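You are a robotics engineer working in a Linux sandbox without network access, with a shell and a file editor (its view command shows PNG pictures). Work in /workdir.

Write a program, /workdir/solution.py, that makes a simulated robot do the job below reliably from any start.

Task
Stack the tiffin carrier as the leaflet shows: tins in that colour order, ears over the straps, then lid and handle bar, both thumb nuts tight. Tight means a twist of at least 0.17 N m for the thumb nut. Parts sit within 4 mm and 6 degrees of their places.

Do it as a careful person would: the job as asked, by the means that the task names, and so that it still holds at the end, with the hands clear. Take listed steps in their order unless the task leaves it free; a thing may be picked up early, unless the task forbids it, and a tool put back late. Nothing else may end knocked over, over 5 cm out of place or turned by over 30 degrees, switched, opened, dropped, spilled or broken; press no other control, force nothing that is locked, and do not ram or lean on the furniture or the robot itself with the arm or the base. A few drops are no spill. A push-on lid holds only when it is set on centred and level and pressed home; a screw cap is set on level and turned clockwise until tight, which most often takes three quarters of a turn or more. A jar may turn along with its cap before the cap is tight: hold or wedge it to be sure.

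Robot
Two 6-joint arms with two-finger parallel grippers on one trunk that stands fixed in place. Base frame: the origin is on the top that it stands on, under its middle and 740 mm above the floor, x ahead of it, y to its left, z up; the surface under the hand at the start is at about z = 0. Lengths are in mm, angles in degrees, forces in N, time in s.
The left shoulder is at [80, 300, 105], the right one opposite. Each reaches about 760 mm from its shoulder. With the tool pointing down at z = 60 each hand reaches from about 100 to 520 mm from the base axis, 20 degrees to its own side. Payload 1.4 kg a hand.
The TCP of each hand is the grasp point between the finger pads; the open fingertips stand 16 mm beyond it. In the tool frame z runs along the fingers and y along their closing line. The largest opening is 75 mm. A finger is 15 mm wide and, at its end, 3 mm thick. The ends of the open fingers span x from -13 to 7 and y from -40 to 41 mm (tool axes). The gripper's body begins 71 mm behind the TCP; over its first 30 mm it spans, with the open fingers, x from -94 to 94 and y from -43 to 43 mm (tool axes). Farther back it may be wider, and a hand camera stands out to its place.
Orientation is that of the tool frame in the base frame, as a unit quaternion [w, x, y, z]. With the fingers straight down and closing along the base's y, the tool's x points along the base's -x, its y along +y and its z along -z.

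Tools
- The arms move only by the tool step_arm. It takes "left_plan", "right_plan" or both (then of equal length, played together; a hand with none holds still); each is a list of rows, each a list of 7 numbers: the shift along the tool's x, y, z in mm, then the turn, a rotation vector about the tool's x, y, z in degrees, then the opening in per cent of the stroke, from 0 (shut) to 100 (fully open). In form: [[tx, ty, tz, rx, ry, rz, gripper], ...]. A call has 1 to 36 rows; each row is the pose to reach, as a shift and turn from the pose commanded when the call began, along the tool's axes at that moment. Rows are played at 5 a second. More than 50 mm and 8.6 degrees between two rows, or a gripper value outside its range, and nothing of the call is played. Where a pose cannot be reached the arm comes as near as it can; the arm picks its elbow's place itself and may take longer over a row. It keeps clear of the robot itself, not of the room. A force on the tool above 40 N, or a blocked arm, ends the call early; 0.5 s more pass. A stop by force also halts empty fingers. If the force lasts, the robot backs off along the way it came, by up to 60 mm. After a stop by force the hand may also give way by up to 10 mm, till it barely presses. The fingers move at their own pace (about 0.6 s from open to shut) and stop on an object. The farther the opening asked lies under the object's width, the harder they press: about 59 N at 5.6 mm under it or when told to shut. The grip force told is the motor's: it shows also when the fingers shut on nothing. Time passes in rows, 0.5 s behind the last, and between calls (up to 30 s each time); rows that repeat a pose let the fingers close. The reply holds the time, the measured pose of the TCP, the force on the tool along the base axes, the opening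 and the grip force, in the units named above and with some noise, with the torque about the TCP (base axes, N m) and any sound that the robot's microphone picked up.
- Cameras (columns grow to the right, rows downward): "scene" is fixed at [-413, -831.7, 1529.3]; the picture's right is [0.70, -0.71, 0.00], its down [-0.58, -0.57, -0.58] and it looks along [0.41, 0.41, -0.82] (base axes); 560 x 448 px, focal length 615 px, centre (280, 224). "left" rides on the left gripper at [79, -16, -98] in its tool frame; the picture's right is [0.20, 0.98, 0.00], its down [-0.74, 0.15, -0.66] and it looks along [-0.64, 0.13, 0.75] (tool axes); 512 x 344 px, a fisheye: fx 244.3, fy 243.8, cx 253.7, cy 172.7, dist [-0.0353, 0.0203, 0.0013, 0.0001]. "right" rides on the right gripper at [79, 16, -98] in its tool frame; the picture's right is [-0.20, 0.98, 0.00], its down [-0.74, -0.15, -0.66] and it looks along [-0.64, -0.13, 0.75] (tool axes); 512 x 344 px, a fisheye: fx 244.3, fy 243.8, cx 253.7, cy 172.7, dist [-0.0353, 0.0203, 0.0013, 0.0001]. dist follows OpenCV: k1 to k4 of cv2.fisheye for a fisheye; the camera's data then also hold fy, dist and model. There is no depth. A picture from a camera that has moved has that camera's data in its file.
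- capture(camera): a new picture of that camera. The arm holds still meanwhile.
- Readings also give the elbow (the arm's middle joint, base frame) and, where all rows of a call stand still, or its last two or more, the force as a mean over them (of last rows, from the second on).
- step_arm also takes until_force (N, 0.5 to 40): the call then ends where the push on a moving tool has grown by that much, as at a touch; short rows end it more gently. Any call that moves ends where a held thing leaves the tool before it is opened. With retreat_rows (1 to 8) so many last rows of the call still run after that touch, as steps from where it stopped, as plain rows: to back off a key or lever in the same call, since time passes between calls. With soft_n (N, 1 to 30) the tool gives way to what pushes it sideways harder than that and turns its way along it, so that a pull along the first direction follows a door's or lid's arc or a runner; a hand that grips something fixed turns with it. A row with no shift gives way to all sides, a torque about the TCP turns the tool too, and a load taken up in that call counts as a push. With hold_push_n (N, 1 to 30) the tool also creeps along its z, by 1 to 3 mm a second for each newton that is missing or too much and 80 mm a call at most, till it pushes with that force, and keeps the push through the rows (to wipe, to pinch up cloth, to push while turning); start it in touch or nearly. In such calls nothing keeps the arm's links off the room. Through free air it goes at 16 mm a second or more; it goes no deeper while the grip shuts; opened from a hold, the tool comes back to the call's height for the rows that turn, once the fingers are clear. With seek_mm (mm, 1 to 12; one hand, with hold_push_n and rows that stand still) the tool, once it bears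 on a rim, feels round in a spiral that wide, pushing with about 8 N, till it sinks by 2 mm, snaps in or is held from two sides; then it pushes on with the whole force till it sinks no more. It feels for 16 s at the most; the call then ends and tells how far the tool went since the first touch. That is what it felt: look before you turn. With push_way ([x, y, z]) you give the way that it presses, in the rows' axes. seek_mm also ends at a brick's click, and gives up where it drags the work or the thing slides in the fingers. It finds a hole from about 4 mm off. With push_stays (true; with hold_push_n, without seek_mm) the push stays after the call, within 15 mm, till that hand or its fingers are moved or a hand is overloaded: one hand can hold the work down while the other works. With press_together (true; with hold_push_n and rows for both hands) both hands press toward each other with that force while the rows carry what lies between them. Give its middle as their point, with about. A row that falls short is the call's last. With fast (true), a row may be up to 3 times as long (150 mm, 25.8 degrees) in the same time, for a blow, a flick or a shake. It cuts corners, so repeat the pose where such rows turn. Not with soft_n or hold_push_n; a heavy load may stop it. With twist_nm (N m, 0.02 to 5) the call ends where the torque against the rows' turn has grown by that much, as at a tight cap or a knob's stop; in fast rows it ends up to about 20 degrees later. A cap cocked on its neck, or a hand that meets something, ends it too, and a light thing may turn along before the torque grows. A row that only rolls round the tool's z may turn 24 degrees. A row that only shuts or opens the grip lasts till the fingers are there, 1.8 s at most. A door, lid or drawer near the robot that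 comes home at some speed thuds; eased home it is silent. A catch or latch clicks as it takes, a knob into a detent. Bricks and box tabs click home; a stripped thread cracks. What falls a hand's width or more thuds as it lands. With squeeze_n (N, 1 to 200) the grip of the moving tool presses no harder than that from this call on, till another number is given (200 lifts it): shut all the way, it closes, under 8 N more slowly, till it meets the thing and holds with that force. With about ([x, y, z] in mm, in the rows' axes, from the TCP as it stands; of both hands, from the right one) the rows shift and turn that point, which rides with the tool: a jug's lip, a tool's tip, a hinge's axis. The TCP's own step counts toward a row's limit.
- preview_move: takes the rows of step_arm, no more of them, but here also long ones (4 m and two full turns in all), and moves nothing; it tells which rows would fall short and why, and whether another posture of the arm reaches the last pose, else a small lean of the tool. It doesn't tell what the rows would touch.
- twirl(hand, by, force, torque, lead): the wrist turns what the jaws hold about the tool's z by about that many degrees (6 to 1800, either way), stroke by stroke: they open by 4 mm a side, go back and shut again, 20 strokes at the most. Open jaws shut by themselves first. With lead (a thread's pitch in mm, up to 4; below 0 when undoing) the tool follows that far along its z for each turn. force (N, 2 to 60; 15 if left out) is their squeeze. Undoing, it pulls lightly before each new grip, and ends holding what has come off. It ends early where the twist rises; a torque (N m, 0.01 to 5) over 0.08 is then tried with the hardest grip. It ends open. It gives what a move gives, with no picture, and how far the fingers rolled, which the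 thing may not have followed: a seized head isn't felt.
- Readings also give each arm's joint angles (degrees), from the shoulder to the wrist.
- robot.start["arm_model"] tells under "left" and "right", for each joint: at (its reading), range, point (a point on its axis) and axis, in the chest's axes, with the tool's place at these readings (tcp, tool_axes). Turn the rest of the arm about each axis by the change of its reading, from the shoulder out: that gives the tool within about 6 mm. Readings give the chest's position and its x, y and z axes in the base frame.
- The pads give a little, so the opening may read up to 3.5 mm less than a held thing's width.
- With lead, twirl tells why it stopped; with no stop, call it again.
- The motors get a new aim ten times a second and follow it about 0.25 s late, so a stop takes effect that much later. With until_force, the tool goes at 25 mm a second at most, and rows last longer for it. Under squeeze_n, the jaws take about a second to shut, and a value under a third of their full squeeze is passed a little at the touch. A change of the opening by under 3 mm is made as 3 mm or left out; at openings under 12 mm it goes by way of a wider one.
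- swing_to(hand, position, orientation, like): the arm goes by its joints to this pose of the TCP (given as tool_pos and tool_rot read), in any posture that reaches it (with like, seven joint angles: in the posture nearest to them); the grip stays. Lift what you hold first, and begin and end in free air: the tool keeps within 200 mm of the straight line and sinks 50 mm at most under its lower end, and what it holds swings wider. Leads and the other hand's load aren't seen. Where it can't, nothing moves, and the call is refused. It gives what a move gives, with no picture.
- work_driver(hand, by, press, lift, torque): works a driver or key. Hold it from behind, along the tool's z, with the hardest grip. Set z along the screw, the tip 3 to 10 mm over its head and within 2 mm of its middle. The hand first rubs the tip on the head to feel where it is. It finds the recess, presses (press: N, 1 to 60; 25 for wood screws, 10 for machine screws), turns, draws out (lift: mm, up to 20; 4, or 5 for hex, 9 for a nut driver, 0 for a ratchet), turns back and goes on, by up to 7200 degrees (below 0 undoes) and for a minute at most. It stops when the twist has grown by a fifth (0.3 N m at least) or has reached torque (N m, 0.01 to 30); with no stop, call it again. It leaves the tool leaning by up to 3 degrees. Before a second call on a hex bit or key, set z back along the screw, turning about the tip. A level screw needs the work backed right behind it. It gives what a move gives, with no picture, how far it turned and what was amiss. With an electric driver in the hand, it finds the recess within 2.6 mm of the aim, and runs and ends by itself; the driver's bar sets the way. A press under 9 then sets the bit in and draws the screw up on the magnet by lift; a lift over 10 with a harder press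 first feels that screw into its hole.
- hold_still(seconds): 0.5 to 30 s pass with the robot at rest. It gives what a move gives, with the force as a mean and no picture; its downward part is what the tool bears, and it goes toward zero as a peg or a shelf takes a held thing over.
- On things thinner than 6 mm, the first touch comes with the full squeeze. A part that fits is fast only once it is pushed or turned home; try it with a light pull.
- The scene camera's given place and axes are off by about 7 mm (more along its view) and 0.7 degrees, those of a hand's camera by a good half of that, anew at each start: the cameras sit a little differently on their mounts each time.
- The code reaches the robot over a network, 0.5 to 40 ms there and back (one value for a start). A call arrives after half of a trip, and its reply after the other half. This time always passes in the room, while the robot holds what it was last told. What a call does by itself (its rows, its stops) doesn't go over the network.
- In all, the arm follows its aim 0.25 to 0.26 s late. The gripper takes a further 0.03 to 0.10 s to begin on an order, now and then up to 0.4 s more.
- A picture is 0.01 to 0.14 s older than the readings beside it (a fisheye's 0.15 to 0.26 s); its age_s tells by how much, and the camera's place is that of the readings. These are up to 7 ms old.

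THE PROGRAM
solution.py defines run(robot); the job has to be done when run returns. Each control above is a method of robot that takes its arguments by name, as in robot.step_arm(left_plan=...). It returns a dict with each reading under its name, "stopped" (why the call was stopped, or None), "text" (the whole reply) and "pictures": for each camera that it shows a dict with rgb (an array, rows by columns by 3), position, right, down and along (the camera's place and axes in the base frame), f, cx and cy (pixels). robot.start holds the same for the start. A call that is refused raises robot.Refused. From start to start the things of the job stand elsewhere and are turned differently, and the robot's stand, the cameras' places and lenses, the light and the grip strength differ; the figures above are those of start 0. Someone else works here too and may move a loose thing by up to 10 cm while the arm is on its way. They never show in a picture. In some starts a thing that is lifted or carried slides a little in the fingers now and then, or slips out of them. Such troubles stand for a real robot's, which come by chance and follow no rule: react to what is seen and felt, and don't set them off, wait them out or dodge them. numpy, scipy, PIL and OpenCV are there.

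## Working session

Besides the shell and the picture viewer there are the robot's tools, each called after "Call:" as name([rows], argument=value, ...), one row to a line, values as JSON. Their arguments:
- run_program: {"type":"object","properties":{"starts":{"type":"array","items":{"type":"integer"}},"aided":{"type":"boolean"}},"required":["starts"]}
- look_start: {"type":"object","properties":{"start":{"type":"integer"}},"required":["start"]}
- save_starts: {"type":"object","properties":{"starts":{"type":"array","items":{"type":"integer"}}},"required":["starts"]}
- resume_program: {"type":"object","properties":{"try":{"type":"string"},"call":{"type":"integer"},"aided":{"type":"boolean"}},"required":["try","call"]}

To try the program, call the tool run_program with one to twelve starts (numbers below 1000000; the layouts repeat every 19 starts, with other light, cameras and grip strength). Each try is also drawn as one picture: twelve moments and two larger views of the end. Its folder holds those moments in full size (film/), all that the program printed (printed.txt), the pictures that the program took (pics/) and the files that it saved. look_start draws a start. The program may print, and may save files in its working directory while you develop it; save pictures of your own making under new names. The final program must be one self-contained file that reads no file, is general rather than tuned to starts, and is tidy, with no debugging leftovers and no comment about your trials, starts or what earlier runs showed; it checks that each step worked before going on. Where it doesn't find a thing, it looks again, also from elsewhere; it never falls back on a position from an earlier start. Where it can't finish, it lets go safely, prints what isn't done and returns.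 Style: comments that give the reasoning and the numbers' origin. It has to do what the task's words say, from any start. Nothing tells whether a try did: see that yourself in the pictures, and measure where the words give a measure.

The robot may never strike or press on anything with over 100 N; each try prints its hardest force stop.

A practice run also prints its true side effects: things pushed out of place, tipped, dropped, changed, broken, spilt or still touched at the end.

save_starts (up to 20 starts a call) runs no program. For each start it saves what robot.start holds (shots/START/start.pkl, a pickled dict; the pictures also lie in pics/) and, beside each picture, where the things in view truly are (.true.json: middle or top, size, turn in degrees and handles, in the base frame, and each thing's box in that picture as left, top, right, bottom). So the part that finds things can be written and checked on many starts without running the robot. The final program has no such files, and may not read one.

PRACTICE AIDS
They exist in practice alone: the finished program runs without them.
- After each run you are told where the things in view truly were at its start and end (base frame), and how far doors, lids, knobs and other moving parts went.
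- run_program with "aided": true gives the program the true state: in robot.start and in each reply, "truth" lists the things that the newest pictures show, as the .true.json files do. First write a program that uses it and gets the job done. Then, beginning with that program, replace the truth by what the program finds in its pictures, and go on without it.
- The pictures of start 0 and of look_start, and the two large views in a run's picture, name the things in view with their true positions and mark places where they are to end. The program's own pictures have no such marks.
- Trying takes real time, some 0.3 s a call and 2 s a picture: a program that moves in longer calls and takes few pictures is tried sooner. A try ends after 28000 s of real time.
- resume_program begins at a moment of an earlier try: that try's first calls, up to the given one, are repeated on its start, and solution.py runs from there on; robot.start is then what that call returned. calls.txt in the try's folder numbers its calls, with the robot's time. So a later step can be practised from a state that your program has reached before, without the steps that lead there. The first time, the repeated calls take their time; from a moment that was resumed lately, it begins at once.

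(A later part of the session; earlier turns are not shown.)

```bash
cd /workdir && ls && wc -l src/*.py dev/*.py
```

```text
__pycache__
dev
pics
runs
shots
solution.py
src
start0
   200 src/a_core.py
   325 src/b_shapes.py
   131 src/c_view.py
   192 src/d_find.py
   274 src/e_arm.py
   235 src/f_world.py
   131 src/g_plan.py
   167 src/h_hand.py
   294 src/i_job.py
    82 dev/b_shapes_old.py
    69 dev/camfit.py
     5 dev/ed.py
    25 dev/errfit.py
    20 dev/errfit2.py
    20 dev/errfit3.py
    26 dev/fake.py
    22 dev/fric.py
   120 dev/harness.py
    11 dev/lib.py
    20 dev/ov.py
    19 dev/ov2.py
     9 dev/ovs.py
    15 dev/plot.py
    20 dev/reach.py
    32 dev/rp.py
   105 dev/shapecal.py
    44 dev/shapes_fit.py
    18 dev/sheet.py
     7 dev/t.py
    29 dev/t1.py
    18 dev/t10.py
    15 dev/t2.py
    19 dev/t3.py
    34 dev/t4.py
    13 dev/t5.py
    31 dev/t6.py
    17 dev/t7.py
    35 dev/t8.py
    33 dev/t9.py
    23 dev/toy.py
    66 dev/vis0.py
    26 dev/x1.py
    26 dev/x2.py
    53 dev/x3.py
    40 dev/x4.py
    23 dev/x5.py
    21 dev/x6.py
    22 dev/x7.py
    45 dev/x_common.py
    25 dev/y1.py
    15 dev/y2.py
    13 dev/y3.py
    20 dev/y4.py
  3300 total
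```

```bash
cd /workdir && cat src/a_core.py src/b_shapes.py
```

```text
from functools import lru_cache, partial
from itertools import permutations

import cv2
import numpy as np
from scipy.spatial import ConvexHull, KDTree
from scipy.spatial.transform import Rotation

UP = np.array([0.0, 0.0, 1.0])
FINGERS_DOWN = np.diag([-1.0, 1.0, -1.0])
CHANCE = np.random.default_rng(0)


def unit(v):
    v = np.asarray(v, float)
    return v / np.maximum(np.linalg.norm(v, axis=-1, keepdims=True), 1e-12)


def rot(vec_deg):
    """Rotation matrix of a rotation vector in degrees."""
    return Rotation.from_rotvec(np.radians(vec_deg)).as_matrix()


def rotvec(R):
    return np.degrees(Rotation.from_matrix(R).as_rotvec())


def pose(R=None, p=(0, 0, 0)):
    R, p = np.eye(3) if R is None else np.asarray(R), np.asarray(p, float)
    T = np.zeros(np.broadcast_shapes(R.shape[:-2], p.shape[:-1]) + (4, 4))
    T[..., :3, :3], T[..., :3, 3], T[..., 3, 3] = R, p, 1
    return T


def inv(T):
    R = np.swapaxes(T[..., :3, :3], -1, -2)
    return pose(R, -(R @ T[..., :3, 3:])[..., 0])


def apply(T, pts):
    pts = np.asarray(pts, float)
    if T.ndim == 2:
        return pts @ T[:3, :3].T + T[:3, 3]
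    return pts @ np.swapaxes(T[..., :3, :3], -1, -2) + T[..., None, :3, 3]


def nudge(step):
    """The pose that a shift (mm) and a turn (rotation vector, degrees) make."""
    step = np.asarray(step, float)
    return pose(rot(step[..., 3:]), step[..., :3])


def gap(A, B):
    """The nudge, in A's own axes, that takes A to B."""
    D = inv(A) @ B
    return np.concatenate([D[..., :3, 3], rotvec(D[..., :3, :3])], -1)


def raised(T, height):
    return pose(None, UP * height) @ T


def upright(point, yaw=0.0):
    return pose(spin(2, yaw), point)


def tilt(T):
    return np.degrees(np.arccos(np.clip(T[..., 2, 2], -1, 1)))


def apart(a, b):
    """Distance as seen from above."""
    return np.linalg.norm(np.subtract(a, b)[..., :2], axis=-1)


def most(verdicts):
    return len(verdicts) >= 6 and np.mean(verdicts) > 0.6


def wrap(a, period=360.0):
    return (a + period / 2) % period - period / 2


def heading(v):
    return float(np.degrees(np.arctan2(v[1], v[0])))


def flat(angle):
    a = np.radians(angle)
    return np.array([np.cos(a), np.sin(a), 0.0])


def tool_axes(yaw, lean=0.0, side=0.0):
    """Fingers down, the camera looking along `yaw`; `lean` swings the fingertips that way."""
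    return spin(2, yaw) @ spin(0, side) @ spin(1, -np.asarray(lean, float)) @ FINGERS_DOWN


def read_pose(reply, hand):
    w, x, y, z = reply[hand + "_tool_rot"]
    return pose(Rotation.from_quat([x, y, z, w]).as_matrix(), reply[hand + "_tool_pos"])


def spin(axis, deg):
    """Rotation matrices about one of the axes (0, 1, 2) for an array of angles."""
    a = np.radians(np.asarray(deg, float))
    R = np.zeros(a.shape + (3, 3))
    i, j = (axis + 1) % 3, (axis + 2) % 3
    R[..., axis, axis] = 1
    R[..., i, i] = R[..., j, j] = np.cos(a)
    R[..., j, i] = np.sin(a)
    R[..., i, j] = -np.sin(a)
    return R


class Chain:
    """An arm's kinematics in closed form: a turn at the base, three pitches, a wrist's yaw and roll.

    Angles count from the posture HOME, in which every joint's axis lies along a base axis,
    and in the sense of that base axis, so they mean the same for both arms.
    """
    MOVING = [0, 1, 3, 4, 5, 6]
    HOME = np.array([0.0, 0.0, 90.0, 90.0, 90.0, 0.0])
    AXES = [2, 1, 1, 1, 0, 2]

    def __init__(self, start, hand):
        model = start["arm_model"][hand]
        chest = pose(np.array(start["chest axes"]).T, start["chest position"])
        T, points, signs = chest, [], []
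        for j, home, k in zip(self.MOVING, self.HOME, self.AXES):
            axis, point = unit(model["axis"][j]), np.array(model["point"][j])
            points.append(apply(T, point))
            signs.append(np.sign((T[:3, :3] @ axis)[k]))
            R = rot(axis * (home - model["at"][j]))
            T = T @ pose(R, point - R @ point)
        self.sign = np.array(signs)
        self.range = np.sort((np.array(model["range"])[self.MOVING] - self.HOME[:, None]) * self.sign[:, None])
        self.base = points[0] * [1, 1, 0]
        # The last two axes meet in one point, which lies in the arm's upright plane.
        wrist = np.array([points[5][0], 0.0, points[4][2]])
        plane = np.array([self.base, *points[1:4], wrist, wrist])
        plane[:, 1] = self.base[1]
        self.links = np.diff(np.vstack([plane, apply(T, model["tcp"])]), axis=0)

    def angles(self, readings):
        return (np.array(readings)[self.MOVING] - self.HOME) * self.sign

    def frames(self, q):
        """Tool pose, the joints' places and the joints' axes; q may hold many postures."""
        q = np.asarray(q, float)
        R, p, points, axes = np.eye(3), np.broadcast_to(self.base, q.shape[:-1] + (3,)), [], []
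        for j, k in enumerate(self.AXES):
            R = R @ spin(k, q[..., j])
            points.append(p)
            axes.append(R[..., k])
            p = p + R @ self.links[j]
        return pose(R @ FINGERS_DOWN, p), np.stack(points, -2), np.stack(axes, -2)

    def forward(self, q):
        return self.frames(q)[0]

    def jacobian(self, q):
        """Tool shift (mm) and turn (degrees) for each joint's degree."""
        T, points, axes = self.frames(q)
        return np.vstack([np.radians(np.cross(axes, T[:3, 3] - points)).T, axes.T])

    def solve(self, T):
        """Joint angles, elbow up, for one or many tool poses; NaN where the arm is too short."""
        R = T[..., :3, :3] @ FINGERS_DOWN
        wrist = T[..., :3, 3] - R @ self.links[5] - self.base
        turn = np.degrees(np.arctan2(wrist[..., 1], wrist[..., 0]))
        M = spin(2, -turn) @ R
        pitch = np.degrees(np.arctan2(M[..., 0, 2], M[..., 2, 2]))
        yaw = np.degrees(np.arcsin(np.clip(-M[..., 1, 2], -1, 1)))
        roll = np.degrees(np.arctan2(M[..., 1, 0], M[..., 1, 1]))
        last = spin(1, pitch) @ self.links[3]
        x = np.hypot(wrist[..., 0], wrist[..., 1]) - last[..., 0] - self.links[0][0]
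        z = wrist[..., 2] - last[..., 2] - self.links[0][2]
        upper, fore = np.linalg.norm(self.links[1:3], axis=1)
        rest = np.arctan2(self.links[1:3, 0], self.links[1:3, 2])
        with np.errstate(invalid="ignore"):
            bend = np.arccos((x * x + z * z - upper ** 2 - fore ** 2) / (2 * upper * fore))
        shoulder = np.arctan2(x, z) - np.arctan2(fore * np.sin(bend), upper + fore * np.cos(bend))
        shoulder, elbow = np.degrees(shoulder - rest[0]), np.degrees(bend - rest[1] + rest[0])
        return np.stack([turn, shoulder, elbow, pitch - shoulder - elbow, yaw, roll], -1)

    def margin(self, q):
        """Degrees left to the nearest joint limit."""
        return np.nan_to_num(np.minimum(q - self.range[:, 0], self.range[:, 1] - q).min(-1), nan=-99.0)

    def burden(self, q):
        """The torque (N m) that the arm's own weight puts on each joint, from guessed masses (kg)."""
        T, points, axes = self.frames(q)
        _, shoulder, elbow, pitch, wrist, _ = np.moveaxis(points, -2, 0)
        lumps = [(1.5, (shoulder + elbow) / 2), (1.0, (elbow + pitch) / 2), (0.5, wrist + 55 * axes[..., 4, :]),
                 (0.4, wrist), (0.6, T[..., :3, :] @ [-40, 0, -90, 1])]
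        torque = np.zeros(np.shape(q))
        for last, (mass, middle) in enumerate(lumps, 2):
            lever = middle[..., None, :] - points[..., :last, :]
            torque[..., :last] += (np.cross(lever, -9.81e-3 * mass * UP) * axes[..., :last, :]).sum(-1)
        return torque


# ---------------------------------------------------------------- shapes

BOTH = (-1, 1)

# What sets the inner side of an edge apart from its outer side.
ANY, DARK, LIGHT, STEEL, GREEN, BRASS = range(6)


class Solid:
    """A box, or with round_ a cylinder along its z: it hides what is behind it and is kept clear of."""

    def __init__(self, centre, half, round_=False, axes=None):
        self.T, self.half, self.round = pose(axes, centre), np.array(half, float), round_

    def moved(self, T):
        T = T @ self.T
        return Solid(T[:3, 3], self.half, self.round, T[:3, :3])

    def local(self, points):
        return (points - self.T[:3, 3]) @ self.T[:3, :3]

    def distance(self, points):
        p = np.abs(self.local(points))
        if self.round:
            p = np.stack([np.hypot(p[..., 0], p[..., 1]), p[..., 2]], -1) - self.half[1:]
        else:
            p = p - self.half
        return np.sqrt((np.maximum(p, 0) ** 2).sum(-1)) + np.minimum(p.max(-1), 0)

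    def hides(self, eye, points, grow):
        """Whether the lines of sight from eye to points pass through the solid, grown by so much."""
        o, half = self.local(eye), self.half + grow
        d = self.local(points) - o + 1e-9
        near, far = (-np.sign(d) * half - o) / d, (np.sign(d) * half - o) / d
        if self.round:
            a, b = (d[..., :2] ** 2).sum(-1), d[..., :2] @ o[:2]
            room = b * b - a * (o[:2] @ o[:2] - half[0] ** 2)
            root = np.sign(room) * np.sqrt(np.abs(room))
            near[..., :2], far[..., :2] = ((-b - root) / a)[..., None], ((-b + root) / a)[..., None]
        return np.maximum(near.max(-1), 0) < np.minimum(far.min(-1), 1)


def block(x0, x1, half_y, z0, z1):
    return Solid([(x0 + x1) / 2, 0, (z0 + z1) / 2], [abs(x1 - x0) / 2, half_y, (z1 - z0) / 2])


def drum(radius, z0, z1, x=0.0):
    return Solid([x, 0, (z0 + z1) / 2], [radius, radius, (z1 - z0) / 2], True)


def beads(points, radius):
    """Balls as rows of x, y, z and radius: what moves is checked against solids in this form."""
    return np.c_[points, np.full(len(points), radius)]


def edges(points, along, outward, kind):
    """Samples of an edge as rows: place (3), direction (3), the way off the part (3), kind."""
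    rows = np.empty((len(points), 10))
    rows[:, :3], rows[:, 3:6], rows[:, 6:9], rows[:, 9] = points, along, outward, kind
    return rows


def line(a, b, outward, kind, count):
    a, b = np.array(a, float), np.array(b, float)
    share = (np.arange(count) + 1.0) / (count + 1)
    return edges(a + share[:, None] * (b - a), unit(b - a), outward, kind)


def ring(radius, z, kind, count, x=0.0):
    a = (np.arange(count) + 0.5) * 2 * np.pi / count
    out = np.stack([np.cos(a), np.sin(a), 0 * a], -1)
    return edges(out * radius + [x, 0, z], out[:, [1, 0, 2]] * [-1, 1, 0], out, kind)


def oblong(x0, x1, half_y, z, kind, counts, way=1):
    """The four sides of a level rectangle; counts are for the sides at x0, at x1 and along x."""
    out = np.sign(x1 - x0) * way
    return np.vstack([line([x0, -half_y, z], [x0, half_y, z], [-out, 0, 0], kind, counts[0]),
                      line([x1, -half_y, z], [x1, half_y, z], [out, 0, 0], kind, counts[1])]
                     + [line([x0, s * half_y, z], [x1, s * half_y, z], [0, s * way, 0], kind, counts[2])
                        for s in BOTH])


def flanks(core, radius, eye):
    """Both outlines, as seen from eye, of a round rod or wire whose middle runs along core."""
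    out = unit(np.cross(core[:, 3:6], core[:, :3] - eye))
    # Blur keeps the two edges of a thin line about a pixel (0.004 rad) from its middle.
    radius = np.maximum(radius, 0.004 * np.linalg.norm(core[:, :3] - eye, axis=1, keepdims=True))
    return np.vstack([edges(core[:, :3] + s * radius * out, core[:, 3:6], s * out, core[:, 9]) for s in BOTH])


def brim(radius, z, round_off, kind, count, eye):
    """The outline, as seen from eye, of a round plate whose edge is rounded off."""
    core = ring(radius - round_off, z, kind, count)
    both = flanks(core, round_off, eye)
    return both[(both[:, 6:9] * np.tile(core[:, 6:9], (2, 1))).sum(1) > 0]


def sides(radius, z0, z1, kind, count, eye, x=0.0):
    """The two upright outlines of a cylinder as seen from eye."""
    foot = np.array([x, 0.0, 0.0])
    turn = np.degrees(np.arccos(radius / max(apart(eye, foot), radius)))
    ways = [flat(heading(eye - foot) + s * turn) for s in BOTH]
    return np.vstack([line(foot + radius * w + z0 * UP, foot + radius * w + z1 * UP, w, kind, count) for w in ways])


def facing(rows, eye):
    """Which samples of a ring lie on the side of its cylinder that eye sees."""
    return ((eye - rows[:, :3]) * rows[:, 6:9]).sum(1) > 0


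# The parts. Their axes: z up from the middle of the underside, x through the straps, ears or holes.
# All sizes (mm) were measured by fitting these edges to close pictures of the parts.

SPAN = 68.5  # from the carrier's middle to each strap
BOARD = 8.0  # the thickness of the boards that the parts are laid out on


class Shape:
    """A kind of part: `outline` is the level figure it is searched by, `edges` are what it is measured by."""
    round = False     # it looks the same at any turn
    bold = False      # its outline is unmistakable
    grounded = False  # it stands upright on the table itself
    sight = 560.0     # it is measured from up to this far
    room = 90.0       # two of a kind can't stand nearer to each other than this
    plenty = 40       # so many telling edge samples have to be in view for a find or a miss to count
    enough = 0.6      # the share of them that a right fit finds
    width = None      # how thick it is where the fingers take it
    outline, solids, balls = None, (), None

    def edges(self, eye):
        raise NotImplementedError

    def groups(self, rows):
        """Sets of edge samples, each of which has to be found for a fit to be right."""
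        return [rows[:, 9] != ANY]

    def likely(self, view, sighting):
        """Whether a match of the edges also has the part's colours: much else here is round, too."""
        return True

    def swatches(self, eye):
        """Sets of points whose colours matter."""
        return []


class Frame(Shape):
    grounded, sight, plenty, enough = True, 470.0, 110, 0.52
    DISC, DISC_Z, DISC_EDGE = 62.8, 6.8, 0.5
    TAB_X, TAB_Y, TAB_Z = 76.5, 9.2, 7.0
    STRAP_X, STRAP_Y, STRAP_TOP = 2.4, 6.9, 156.6
    STUD, STUD_TOP = 2.4, 173.0

    def __init__(self):
        self.outline = ring(self.DISC, self.DISC_Z, STEEL, 32)
        self.solids = [drum(self.DISC - 1, 0, self.DISC_Z - 0.5)]
        for x in (-SPAN, SPAN):
            self.solids += [block(x - self.STRAP_X, x + self.STRAP_X, self.STRAP_Y, 0, self.STRAP_TOP),
                            drum(self.STUD, self.STRAP_TOP - 1, self.STUD_TOP, x)]

    def edges(self, eye):
        rows = [brim(self.DISC, self.DISC_Z, self.DISC_EDGE, STEEL, 60, eye)]
        for s in BOTH:
            x = s * SPAN
            # The steel mirrors its surroundings, so only that level faces are lighter than upright ones is sure.
            top = oblong(x - self.STRAP_X, x + self.STRAP_X, self.STRAP_Y, self.STRAP_TOP, ANY, (4, 4, 1))
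            top[facing(top, eye), 9] = LIGHT
            rows += [oblong(s * self.DISC, s * self.TAB_X, self.TAB_Y, self.TAB_Z, STEEL, (0, 3, 2)), top,
                     sides(self.STUD, self.STRAP_TOP, self.STUD_TOP, ANY, 8, eye, x)]
            tip = brim(self.STUD, self.STUD_TOP - 0.9, 0.9, ANY, 10, eye - [x, 0, 0]) + np.eye(10)[0] * x
            rows += [tip[(eye - tip[:, :3])[:, :2] @ (eye[:2] - [x, 0]) > apart(eye, [x, 0, 0]) ** 2]]
            rows += [line([x + dx, y, 10], [x + dx, y, 162], [dx, y, 0], ANY, 16)
                     for dx in (-self.STRAP_X, self.STRAP_X) for y in (-self.STRAP_Y, self.STRAP_Y)]
        return np.vstack(rows)

    def groups(self, rows):
        high = rows[:, 2] > 10
        return [~high] + [high & (rows[:, 0] * s > 0) for s in BOTH]

    def likely(self, view, sighting):
        grey = most(traits(view.patch(sighting.T, ring(50, self.DISC_Z, ANY, 24)))[:, STEEL] > -0.2)
        # A tin's white inside is much like the disc, but has a dark rim all round.
        rim = ring(self.DISC + 2.9, self.DISC_Z, DARK, 40)
        uv, normal = view.lay(rim, sighting.T)
        rimmed = most((view.rate(rim, uv, normal, 1.3) > 0.3)[view.shows(uv)])
        return grey and not rimmed and self.groups(sighting.rows)[0].sum() > 40


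class Tin(Shape):
    bold, plenty = True, 100
    RIM, RIM_Z, WIRE, WALL = 58.5, 43.65, 1.32, 58.9
    EAR_X, EAR_Y, EAR_FOOT, EAR_TOP = 75.0, 11.0, 27.4, 37.0
    SLOT_X, SLOT_Y = 3.4, 7.85
    width = 2 * WIRE

    def __init__(self):
        inner = ring(self.RIM - self.WIRE, self.RIM_Z, LIGHT, 32)
        self.outline = np.vstack([inner, ring(self.RIM + self.WIRE, self.RIM_Z, DARK, 32)[::2]])
        self.solids = [drum(self.WALL - 0.5, 0, self.RIM_Z - 2)]
        self.solids += [block(s * self.RIM, s * self.EAR_X, self.EAR_Y, self.EAR_FOOT, self.EAR_TOP) for s in BOTH]
        self.balls = np.vstack([beads(ring(49, z, ANY, 16)[:, :3], 12) for z in (12, 34)]
                               + [beads([[0, 0, 40]], 40), beads([[s * 67, 0, 32] for s in BOTH], 12)])

    def edges(self, eye):
        rows = [flanks(ring(self.RIM, self.RIM_Z, DARK, 60), self.WIRE, eye), sides(self.WALL, 8, 38, ANY, 4, eye)]
        for s in BOTH:
            near, far = s * (SPAN - self.SLOT_X), s * (SPAN + self.SLOT_X)
            rows += [oblong(s * 60, s * self.EAR_X, self.EAR_Y, self.EAR_TOP, STEEL, (0, 5, 3)),
                     oblong(near, far, self.SLOT_Y, self.EAR_TOP, LIGHT, (3, 3, 1), -1),
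                     oblong(s * 60, s * self.EAR_X, self.EAR_Y, self.EAR_FOOT, ANY, (0, 3, 2))]
        return np.vstack(rows)

    def swatches(self, eye):
        # The outer wall between its white pattern and its ears, where it faces the camera.
        rows = ring(self.WALL, 24, ANY, 40)
        return [rows[(unit(eye - rows[:, :3]) * rows[:, 6:9]).sum(1) > 0.3, :3]]


class Lid(Shape):
    round = bold = True
    EDGE, EDGE_Z = 60.0, 8.0
    KNOB, KNOB_FOOT, KNOB_TOP = 9.5, 15.0, 27.0
    SHOULDER = np.array([40.0, 0.0, 11.5])  # a point on its dome
    width = 2 * KNOB

    def __init__(self):
        self.outline = ring(self.EDGE, self.EDGE_Z, GREEN, 32)
        self.solids = [drum(self.EDGE - 1, 0, self.EDGE_Z - 0.5), drum(30, 0, 12),
                       drum(self.KNOB - 1, 0, self.KNOB_TOP)]
        self.balls = np.vstack([beads(ring(radius, 8, ANY, count)[:, :3], 8) for radius, count in ((53, 24), (30, 12))])

    def edges(self, eye):
        return np.vstack([ring(self.EDGE, self.EDGE_Z, GREEN, 60), ring(self.KNOB - 0.5, self.KNOB_TOP, LIGHT, 12),
                          sides(self.KNOB, self.KNOB_FOOT, self.KNOB_TOP, BRASS, 2, eye)])

    def likely(self, view, sighting):
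        return most(traits(view.patch(sighting.T, ring(45, 11, ANY, 24)))[:, GREEN] > 0.06)


class Bar(Shape):
    END, SIDE, TOP, HOLE = 79.9, 8.9, 6.0, 2.9
    GRIP, GRIP_X, GRIP_Z = 7.3, 17.7, 36.3
    POST, POST_X = 2.8, 24.0
    width = 2 * GRIP

    def __init__(self):
        self.outline = oblong(-self.END, self.END, self.SIDE, self.TOP, STEEL, (2, 2, 10))
        self.solids = [block(-self.END, self.END, self.SIDE, 0, self.TOP),
                       Solid([0, 0, self.GRIP_Z], [self.GRIP, self.GRIP, self.GRIP_X], True, spin(1, 90))]
        self.solids += [drum(self.POST, 0, self.GRIP_Z + 2, s * self.POST_X) for s in BOTH]
        self.balls = beads([[x, 0, 10] for x in np.linspace(-72, 72, 13)], 10)

    def edges(self, eye):
        core = line([-self.GRIP_X, 0, self.GRIP_Z], [self.GRIP_X, 0, self.GRIP_Z], UP, DARK, 6)
        rows = [oblong(-self.END, self.END, self.SIDE, self.TOP, STEEL, (5, 5, 20)), flanks(core, self.GRIP, eye)]
        for s in BOTH:
            rows += [ring(self.HOLE, self.TOP, DARK, 8, s * SPAN), sides(self.POST, 6, 28, ANY, 3, eye, s * self.POST_X)]
        return np.vstack(rows)

    def likely(self, view, sighting):
        # Its long sides alone would also fit when it is slid along itself.
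        return most(sighting.found[np.abs(sighting.rows[:, 6]) > 0.8])


class Nut(Shape):
    round, sight, room, plenty, enough = True, 380.0, 15.0, 34, 0.72
    RIM, FOOT, TOP, BORE, HUB = 12.25, 4.3, 14.0, 2.4, 5.6
    MIDDLE = (FOOT + TOP) / 2 * UP
    width = 2 * RIM

    def __init__(self):
        self.solids = [drum(self.RIM, self.FOOT, self.TOP), drum(self.HUB, 0, self.FOOT + 1)]
        self.balls = beads(ring(7, 7, ANY, 6)[:, :3], 6)

    def edges(self, eye):
        rows = [sides(self.RIM, self.FOOT, self.TOP, BRASS, 5, eye), sides(self.HUB, 0, self.FOOT, BRASS, 2, eye)]
        for radius, z, way, count in ((self.RIM, self.TOP, 1, 42), (self.RIM, self.FOOT, -1, 42), (self.HUB, 0, -1, 20)):
            rim = ring(radius, z, BRASS, count)
            near, slant = facing(rim, eye), way * unit(eye - z * UP)[2]
            rim[near, 6:9] = way * UP
            # Where two of its own faces meet in the picture, both sides are brass.
            behind = rim[:, :3] + 0.7 * rim[:, 6:9]
            behind = [solid.hides(eye, 2 * behind - eye, 0) for solid in self.solids]
            rim[np.any(behind, axis=0), 9] = ANY
            rows.append(rim)
            if slant > 0.35 and z != self.FOOT:
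                rows.append(ring(self.BORE, z, DARK, 10))
        return np.vstack(rows)

    def groups(self, rows):
        return [rows[:, 9] == BRASS, rows[:, 9] == DARK]

    def likely(self, view, sighting):
        return most(traits(view.patch(sighting.T, ring(7, 9, ANY, 16)))[:, BRASS] > 0.42)


class Leaflet(Shape):
    """An A3 sheet that leans back by 30 degrees. Its origin is under its lower edge's middle, x points into it."""
    grounded, sight = True, 700.0
    SHEET = pose(spin(1, -60), [0, 0, 4.3])  # on the sheet, x runs up it and y to the left
    HIGH, HALF = 301.7, 210.7
    LID_AT, LID = (46.0, -101.0), 34.0  # the green lid in the drawing "from above"
    STACK_AT, BANDS = 103.0, (22.0, 35.5, 48.0)  # the finished carrier, and its tins from the lowest up

    def __init__(self):
        lid = ring(self.LID, 0, GREEN, 20)
        lid[:, :2] += self.LID_AT
        rows = np.vstack([oblong(0, self.HIGH, self.HALF, 0, LIGHT, (20, 12, 12)), lid[np.abs(lid[:, 6]) > 0.3]])
        self.outline = np.c_[apply(self.SHEET, rows[:, :3]), rows[:, 3:6] @ self.SHEET[:3, :3].T,
                             rows[:, 6:9] @ self.SHEET[:3, :3].T, rows[:, 9]]
        self.solids = [block(0, self.HIGH, self.HALF, -6, 0).moved(self.SHEET), block(70, 193, self.HALF, 0, 110)]

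    def edges(self, eye):
        return self.outline

    def likely(self, view, sighting):
        return most(sighting.found[sighting.rows[:, 9] == GREEN])

    def swatches(self, eye):
        return [apply(self.SHEET, [[up, self.STACK_AT + y, 0.5] for y in range(-10, 11, 2)]) for up in self.BANDS]


FRAME, TIN, LID, BAR, NUT, LEAFLET = Frame(), Tin(), Lid(), Bar(), Nut(), Leaflet()
```

```bash
cd /workdir && cat src/e_arm.py
```

```text
# ---------------------------------------------------------------- arms

OPEN = 75.0


class Setback(Exception):
    """A step did not work out; the message says how."""


class Body:
    """Something whose pose T, in the frame of its parent (None: the table's), is being estimated."""

    def __init__(self, parent, T):
        self.parent, self.T, self.at = parent, T, None

    def place(self):
        return self.T if self.parent is None else self.parent.place() @ self.T

    def middle(self):
        return self.place()[:3, 3]

    def twists(self):
        """How each of its unknowns moves it: shifts of the table's origin over turns, one column each."""
        return carry(self.place())

    def correct(self, step):
        self.T = self.T @ nudge(step)


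def carry(T):
    """The matrix that restates a small nudge of T as a shift and turn in the frame that T is given in."""
    R = T[:3, :3]
    return np.block([[R, np.radians(np.cross(T[:3, 3], R.T).T)], [np.zeros((3, 3)), R]])


@lru_cache(maxsize=None)
def hand_balls(opening, camera_side):
    """The fingers, the gripper's body, the wrist and the camera on its stalk, in the tool frame."""
    z, back, thick = np.array(FINGER[::-1], float).T
    balls = []
    for at in (14.8, 10, 4, -4, -14, -26, -38, -52):
        radius, rear = np.interp(at, z, thick) / 2, np.interp(at, z, back)
        across = np.linspace(rear + radius, FINGER_FRONT - radius, 4 if at > 0 else 5)
        balls.append(beads([[x, s * (opening / 2 + radius), at] for x in across for s in BOTH], radius))
    return np.vstack(balls + [beads([[x, y, -82] for x in (-76, -44, -11) for y in (-28, 0, 28)], 22),
                              beads([[-44, 0, -120], [-44, 0, -155]], 31),
                              beads([[x, camera_side * 16, -108] for x in range(15, 75, 12)], 7),
                              beads([[88, camera_side * 16, -108]], 19)])


class Arm(Body):
    """One arm: its motors, and what is known of how its true pose differs from the readings.

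    Its unknowns are each joint's offset, its bend under weight, and its play at present. Its parent is its
    stand, and its camera a body on it. All three are worked out from what the camera sees.
    """
    # Standard deviations: the offsets (degrees) follow from the 2 to 6 degrees that the tool may be off, the
    # bend (degrees per N m) and the play (degrees) are those of light geared joints.
    OFFSET = np.array([0.6, 0.6, 0.6, 3.0, 2.0, 4.0])
    BEND = np.array([0.0, 0.04, 0.07, 0.3, 0.5, 0.5])
    PLAY = np.array([0.11, 0.04, 0.05, 0.07, 0.09, 0.07])
    STIFFNESS = np.array([1.4, 1.4, 1.4, 0.17, 0.17, 0.17])  # N m for each degree that a joint is behind its aim

    def __init__(self, robot, hand):
        self.robot, self.hand, self.chain = robot, hand, Chain(robot.start, hand)
        super().__init__(Body(None, pose(None, self.chain.base)), None)
        self.offset, self.bend, self.play = np.zeros(6), self.BEND.copy(), np.zeros(6)
        self.sent, self.in_step = read_pose(robot.start, hand), False
        self.q = self.chain.solve(self.sent)
        self.travelled, self.opening, self.width = np.zeros(6), OPEN, OPEN
        self.friction, self.sag = np.zeros(6), np.zeros(6)
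        self.held, self.reply = None, robot.start
        self.reserved = []  # postures that the other arm has to leave free
        self.lens = View(robot.start["pictures"][hand])
        self.camera = Body(self, inv(self.sent) @ self.lens.T)
        # The gripper is a neutral dark grey, so its colour in the picture is the camera's cast.
        whole = self.lens.free.copy()
        self.lens.mask_gripper(self.camera.T, OPEN)
        greys = self.lens.rgb[cv2.erode(whole - self.lens.free, np.ones((31, 31), np.uint8)) > 0] + 1
        self.gain = 1 / np.median(greys / greys.mean(1, keepdims=True), axis=0)

    # ---- where it truly is

    def bent(self, q):
        return q + self.offset + self.play + self.bend * self.chain.burden(q)

    def stand(self):
        return self.parent.T @ pose(None, -self.chain.base)

    def place(self, q=None):
        return self.stand() @ self.chain.forward(self.bent(self.q if q is None else q))

    def posture(self, T):
        """The motors' angles at which the tool truly is at T (one pose or many)."""
        q = self.chain.solve(inv(self.stand()) @ T)
        return 2 * q - self.bent(q - self.offset) - self.offset

    def twists(self):
        _, points, axes = self.chain.frames(self.bent(self.q))
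        turns = carry(self.stand()) @ np.c_[np.radians(np.cross(points, axes)), axes].T
        return np.hstack([turns, turns * self.chain.burden(self.q), turns])

    def correct(self, step):
        self.offset, self.bend, self.play = np.array([self.offset, self.bend, self.play]) + step.reshape(3, 6)

    def balls(self, q, opening):
        """Centres and radii of balls that fill the hand and, in the last LINK_BALLS, the links."""
        T, points, axes = self.chain.frames(self.bent(q))
        foot, shoulder, elbow, pitch, wrist, _ = np.moveaxis(points, -2, 0)
        links = [wrist + 55 * axes[..., 4, :], wrist, *np.linspace(pitch, elbow, 6),
                 *np.linspace(elbow, shoulder, 6)[1:], foot + 30 * UP]
        hand = hand_balls(round(opening), int(np.sign(self.camera.T[1, 3])))
        centres = np.concatenate([apply(T, hand[:, :3]), np.stack(links, -2)], -2)
        return apply(self.stand(), centres), np.r_[hand[:, 3], 36, 40, [45] * 11, 65]

    LINK_BALLS = 14

    # ---- talking to the robot

    def note(self, reply):
        self.reply, self.width = reply, reply[self.hand + "_gripper_width"]
        q = self.chain.solve(read_pose(reply, self.hand))
        self.travelled += np.abs(q - self.q)
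        self.q = q

    def picture(self):
        # A fisheye's picture is up to 0.26 s old, and the arm is 0.26 s late.
        self.note(self.robot.hold_still(seconds=0.5))
        view = View(self.robot.capture(camera=self.hand)["pictures"][self.hand], self.gain)
        view.mask_gripper(self.camera.T, self.width)
        return view

    def regain_step(self):
        """Rows count from the pose last commanded, which isn't told after a stop: command one anew."""
        self.sent = self.chain.forward(self.q + self.sag)
        x, y, z, w = Rotation.from_matrix(self.sent[:3, :3]).as_quat()
        try:
            self.note(self.robot.swing_to(hand=self.hand, position=self.sent[:3, 3].tolist(),
                                          orientation=[w, x, y, z], like=self.feels("joint angles").tolist()))
            self.in_step = not self.reply["stopped"]
        except self.robot.Refused:
            self.sent = self.chain.forward(self.q)

    def send(self, aims, opening=None, **options):
        """Play motor angles as rows, splitting any step that is too long for one. True if all were played."""
        if not self.in_step:
            self.regain_step()
        self.opening = self.opening if opening is None else opening
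        last, rows = self.chain.solve(self.sent), []
        for aim in aims:
            step = gap(*self.chain.forward(np.array([last, aim])))
            pieces = 1 + int(max(np.linalg.norm(step[:3]) / 47, np.linalg.norm(step[3:]) / 8.2))
            rows += list(np.linspace(last, aim, pieces + 1)[1:])
            last = aim
        for poses in np.array_split(self.chain.forward(np.array(rows)), 1 + (len(rows) - 1) // 36):
            plan = np.c_[gap(self.sent, poses), np.full(len(poses), 100 * self.opening / OPEN)].round(5)
            self.note(self.robot.step_arm(**{self.hand + "_plan": plan.tolist()}, **options))
            self.sent = poses[-1]
            if self.reply["stopped"] or any("out of reach" in key for key in self.reply):
                self.sent, self.in_step = read_pose(self.reply, self.hand), False
                return False
        return True

    def grip(self, opening, **options):
        self.opening = opening
        self.note(self.robot.step_arm(**{self.hand + "_plan": [[0] * 6 + [100 * opening / OPEN]] * 2}, **options))

    def grips(self, shape):
        """Whether the fingers stand as far apart as on such a part. The pads give by up to 3.5 mm."""
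        return max(shape.width - 4.5, 1) < self.width < shape.width + 6

    # ---- moving against friction

    def band(self, q):
        """How far (degrees) each joint stays behind its aim: friction, which grows with the load on it."""
        usual = np.array([0.3, 0.28, 0.58, 0.58, 0.5, 0.45]) + [0, 0.065, 0, 0, 0, 0] * np.abs(self.chain.burden(q))
        return usual + self.friction

    def lead(self, postures, ways, rate, **options):
        """Aim each joint ahead by its friction, and by its sag under the load; learn both from the miss, at this rate."""
        if not self.send(postures + self.sag + self.band(postures) * ways, **options):
            raise Setback("the %s arm stopped (%s)" % (self.hand, self.reply["stopped"] or "out of reach"))
        short = rate * np.clip(postures[-1] - self.q, -0.8, 0.8)
        self.friction = np.clip(self.friction + short * ways[-1], -0.2, 0.5)
        self.sag = np.clip(self.sag + short * bool(self.held), -1.2, 1.2)

    def follow(self, postures, free=True, **options):
        """Go through these postures. Unless it is in free air, a miss says nothing of the arm."""
        way, ways = np.zeros(6), []
        for step in np.diff(postures, axis=0, prepend=[self.q]):
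            way = np.clip(way + step / 0.15, -1, 1)
            ways.append(way)
        self.lead(postures, np.array(ways), 0.1 * free, **options)

    def line(self, goal, stride=8.0, start=None):
        """Postures that take the tool straight to a pose, so many mm a row."""
        start = self.place() if start is None else start
        step = gap(start, goal)
        count = 1 + int(max(np.linalg.norm(step[:3]) / stride, np.linalg.norm(step[3:]) / 4))
        postures = self.posture(start @ nudge(np.linspace(0, step, count + 1)[1:]))
        if self.chain.margin(postures).min() < 1:
            raise Setback("a straight move lies beyond the arm's reach")
        return postures

    def glide(self, goal, stride=8.0, **options):
        self.follow(self.line(goal, stride), **options)

    def settle(self, goal, tolerance):
        """Every call lands about 1 mm off, anew each time: call again until the readings say it is there."""
        for calls in range(12):
            miss = gap(self.place(), goal)
            if np.linalg.norm(miss[:3]) < tolerance and np.linalg.norm(miss[3:]) < 1.0:
                break
            self.glide(goal, free=False)
        say("settle", calls, miss)  # dev

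    # ---- finer than a call lands
    #
    # A joint that is aimed at where it stands stays there, as friction swallows the scatter of the call. So a held
    # part is first edged into place above its goal, and then lowered by the shoulder alone.

    def landing(self, goal, points):
        """Where the shoulder alone would bring these points of the held part, against the part being at goal.

        Returns the shoulder's angle to go; the misses that would be left, in goal's axes: of the points (mm), then of
        the part's tilt (degrees); and how each joint's degree changes them.
        """
        parts = inv(goal) @ self.place(self.q + 0.1 * np.vstack([np.zeros(6), np.eye(6)])) @ self.held.T
        off = np.concatenate([apply(parts, points) - points, np.degrees(parts[:, None, :3, 2] - UP)], axis=1)
        off[1:] = (off[1:] - off[0]) / 0.1
        shoulder = -off[:, :-1, 2].mean(1) / off[2, :-1, 2].mean()
        off = off + shoulder[:, None, None] * off[2]
        return shoulder[0], off[0], off[1:]

    def per_degree(self):
        """How far (mm) a degree of the shoulder lowers the hand."""
        return -self.chain.jacobian(self.q)[2, 1]

    def above(self, T, height):
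        """The pose from which the shoulder alone lowers the tool to T."""
        return self.place(self.posture(T) - np.eye(6)[1] * height / self.per_degree())

    def aim(self, goal, points, slack, hover):
        """Edge the held part, hovering so high, to where it would land within slack. Returns how far off it began."""
        scale = np.vstack([np.tile([*slack, 1.5], (len(points), 1)), [2.5] * 3])
        errors = []
        for _ in range(25):
            shoulder, miss, slopes = self.landing(goal, points)
            height = shoulder * self.per_degree()
            errors.append(np.linalg.norm(miss / scale, axis=1).max())
            if errors[-1] < 1 and abs(height - hover) < 3:
                break
            # The wrist's joints are the ones to use: their steps are the finest at the tool.
            A = (slopes / scale).reshape(6, -1)
            step = -np.linalg.solve(A @ A.T + 0.8 * np.diag([30, 1e3, 10, 1, 1, 1]), A @ (miss / scale).ravel())
            step[1] = (height - hover) / self.per_degree() * (abs(height - hover) > 2)
            self.lead((self.q + step)[None], np.clip(step / 0.1, -1, 1)[None], 0.25)
        say("aim", np.round(errors, 1).tolist(), "h %.1f" % height)  # dev
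        return errors[0] if len(errors) > 1 else 0.0

    def dip(self, depth):
        """Lower the hand by the shoulder alone, or raise it."""
        shoulder = np.eye(6)[1:2]
        self.lead(self.q + depth / self.per_degree() * shoulder * [[0.4], [0.75], [1]], np.sign(depth) * shoulder, 0)

    def press(self, force):
        """Push on what the fingertips touch with this force (N), by aiming each soft joint beyond where it stands."""
        step = np.degrees(self.chain.jacobian(self.q)[:3]).T @ force / 1000 / self.STIFFNESS
        self.follow(self.q + np.linspace(0, step, 7)[1:], free=False)

    def feels(self, reading):
        return np.array(self.reply[self.hand + "_" + reading])
```

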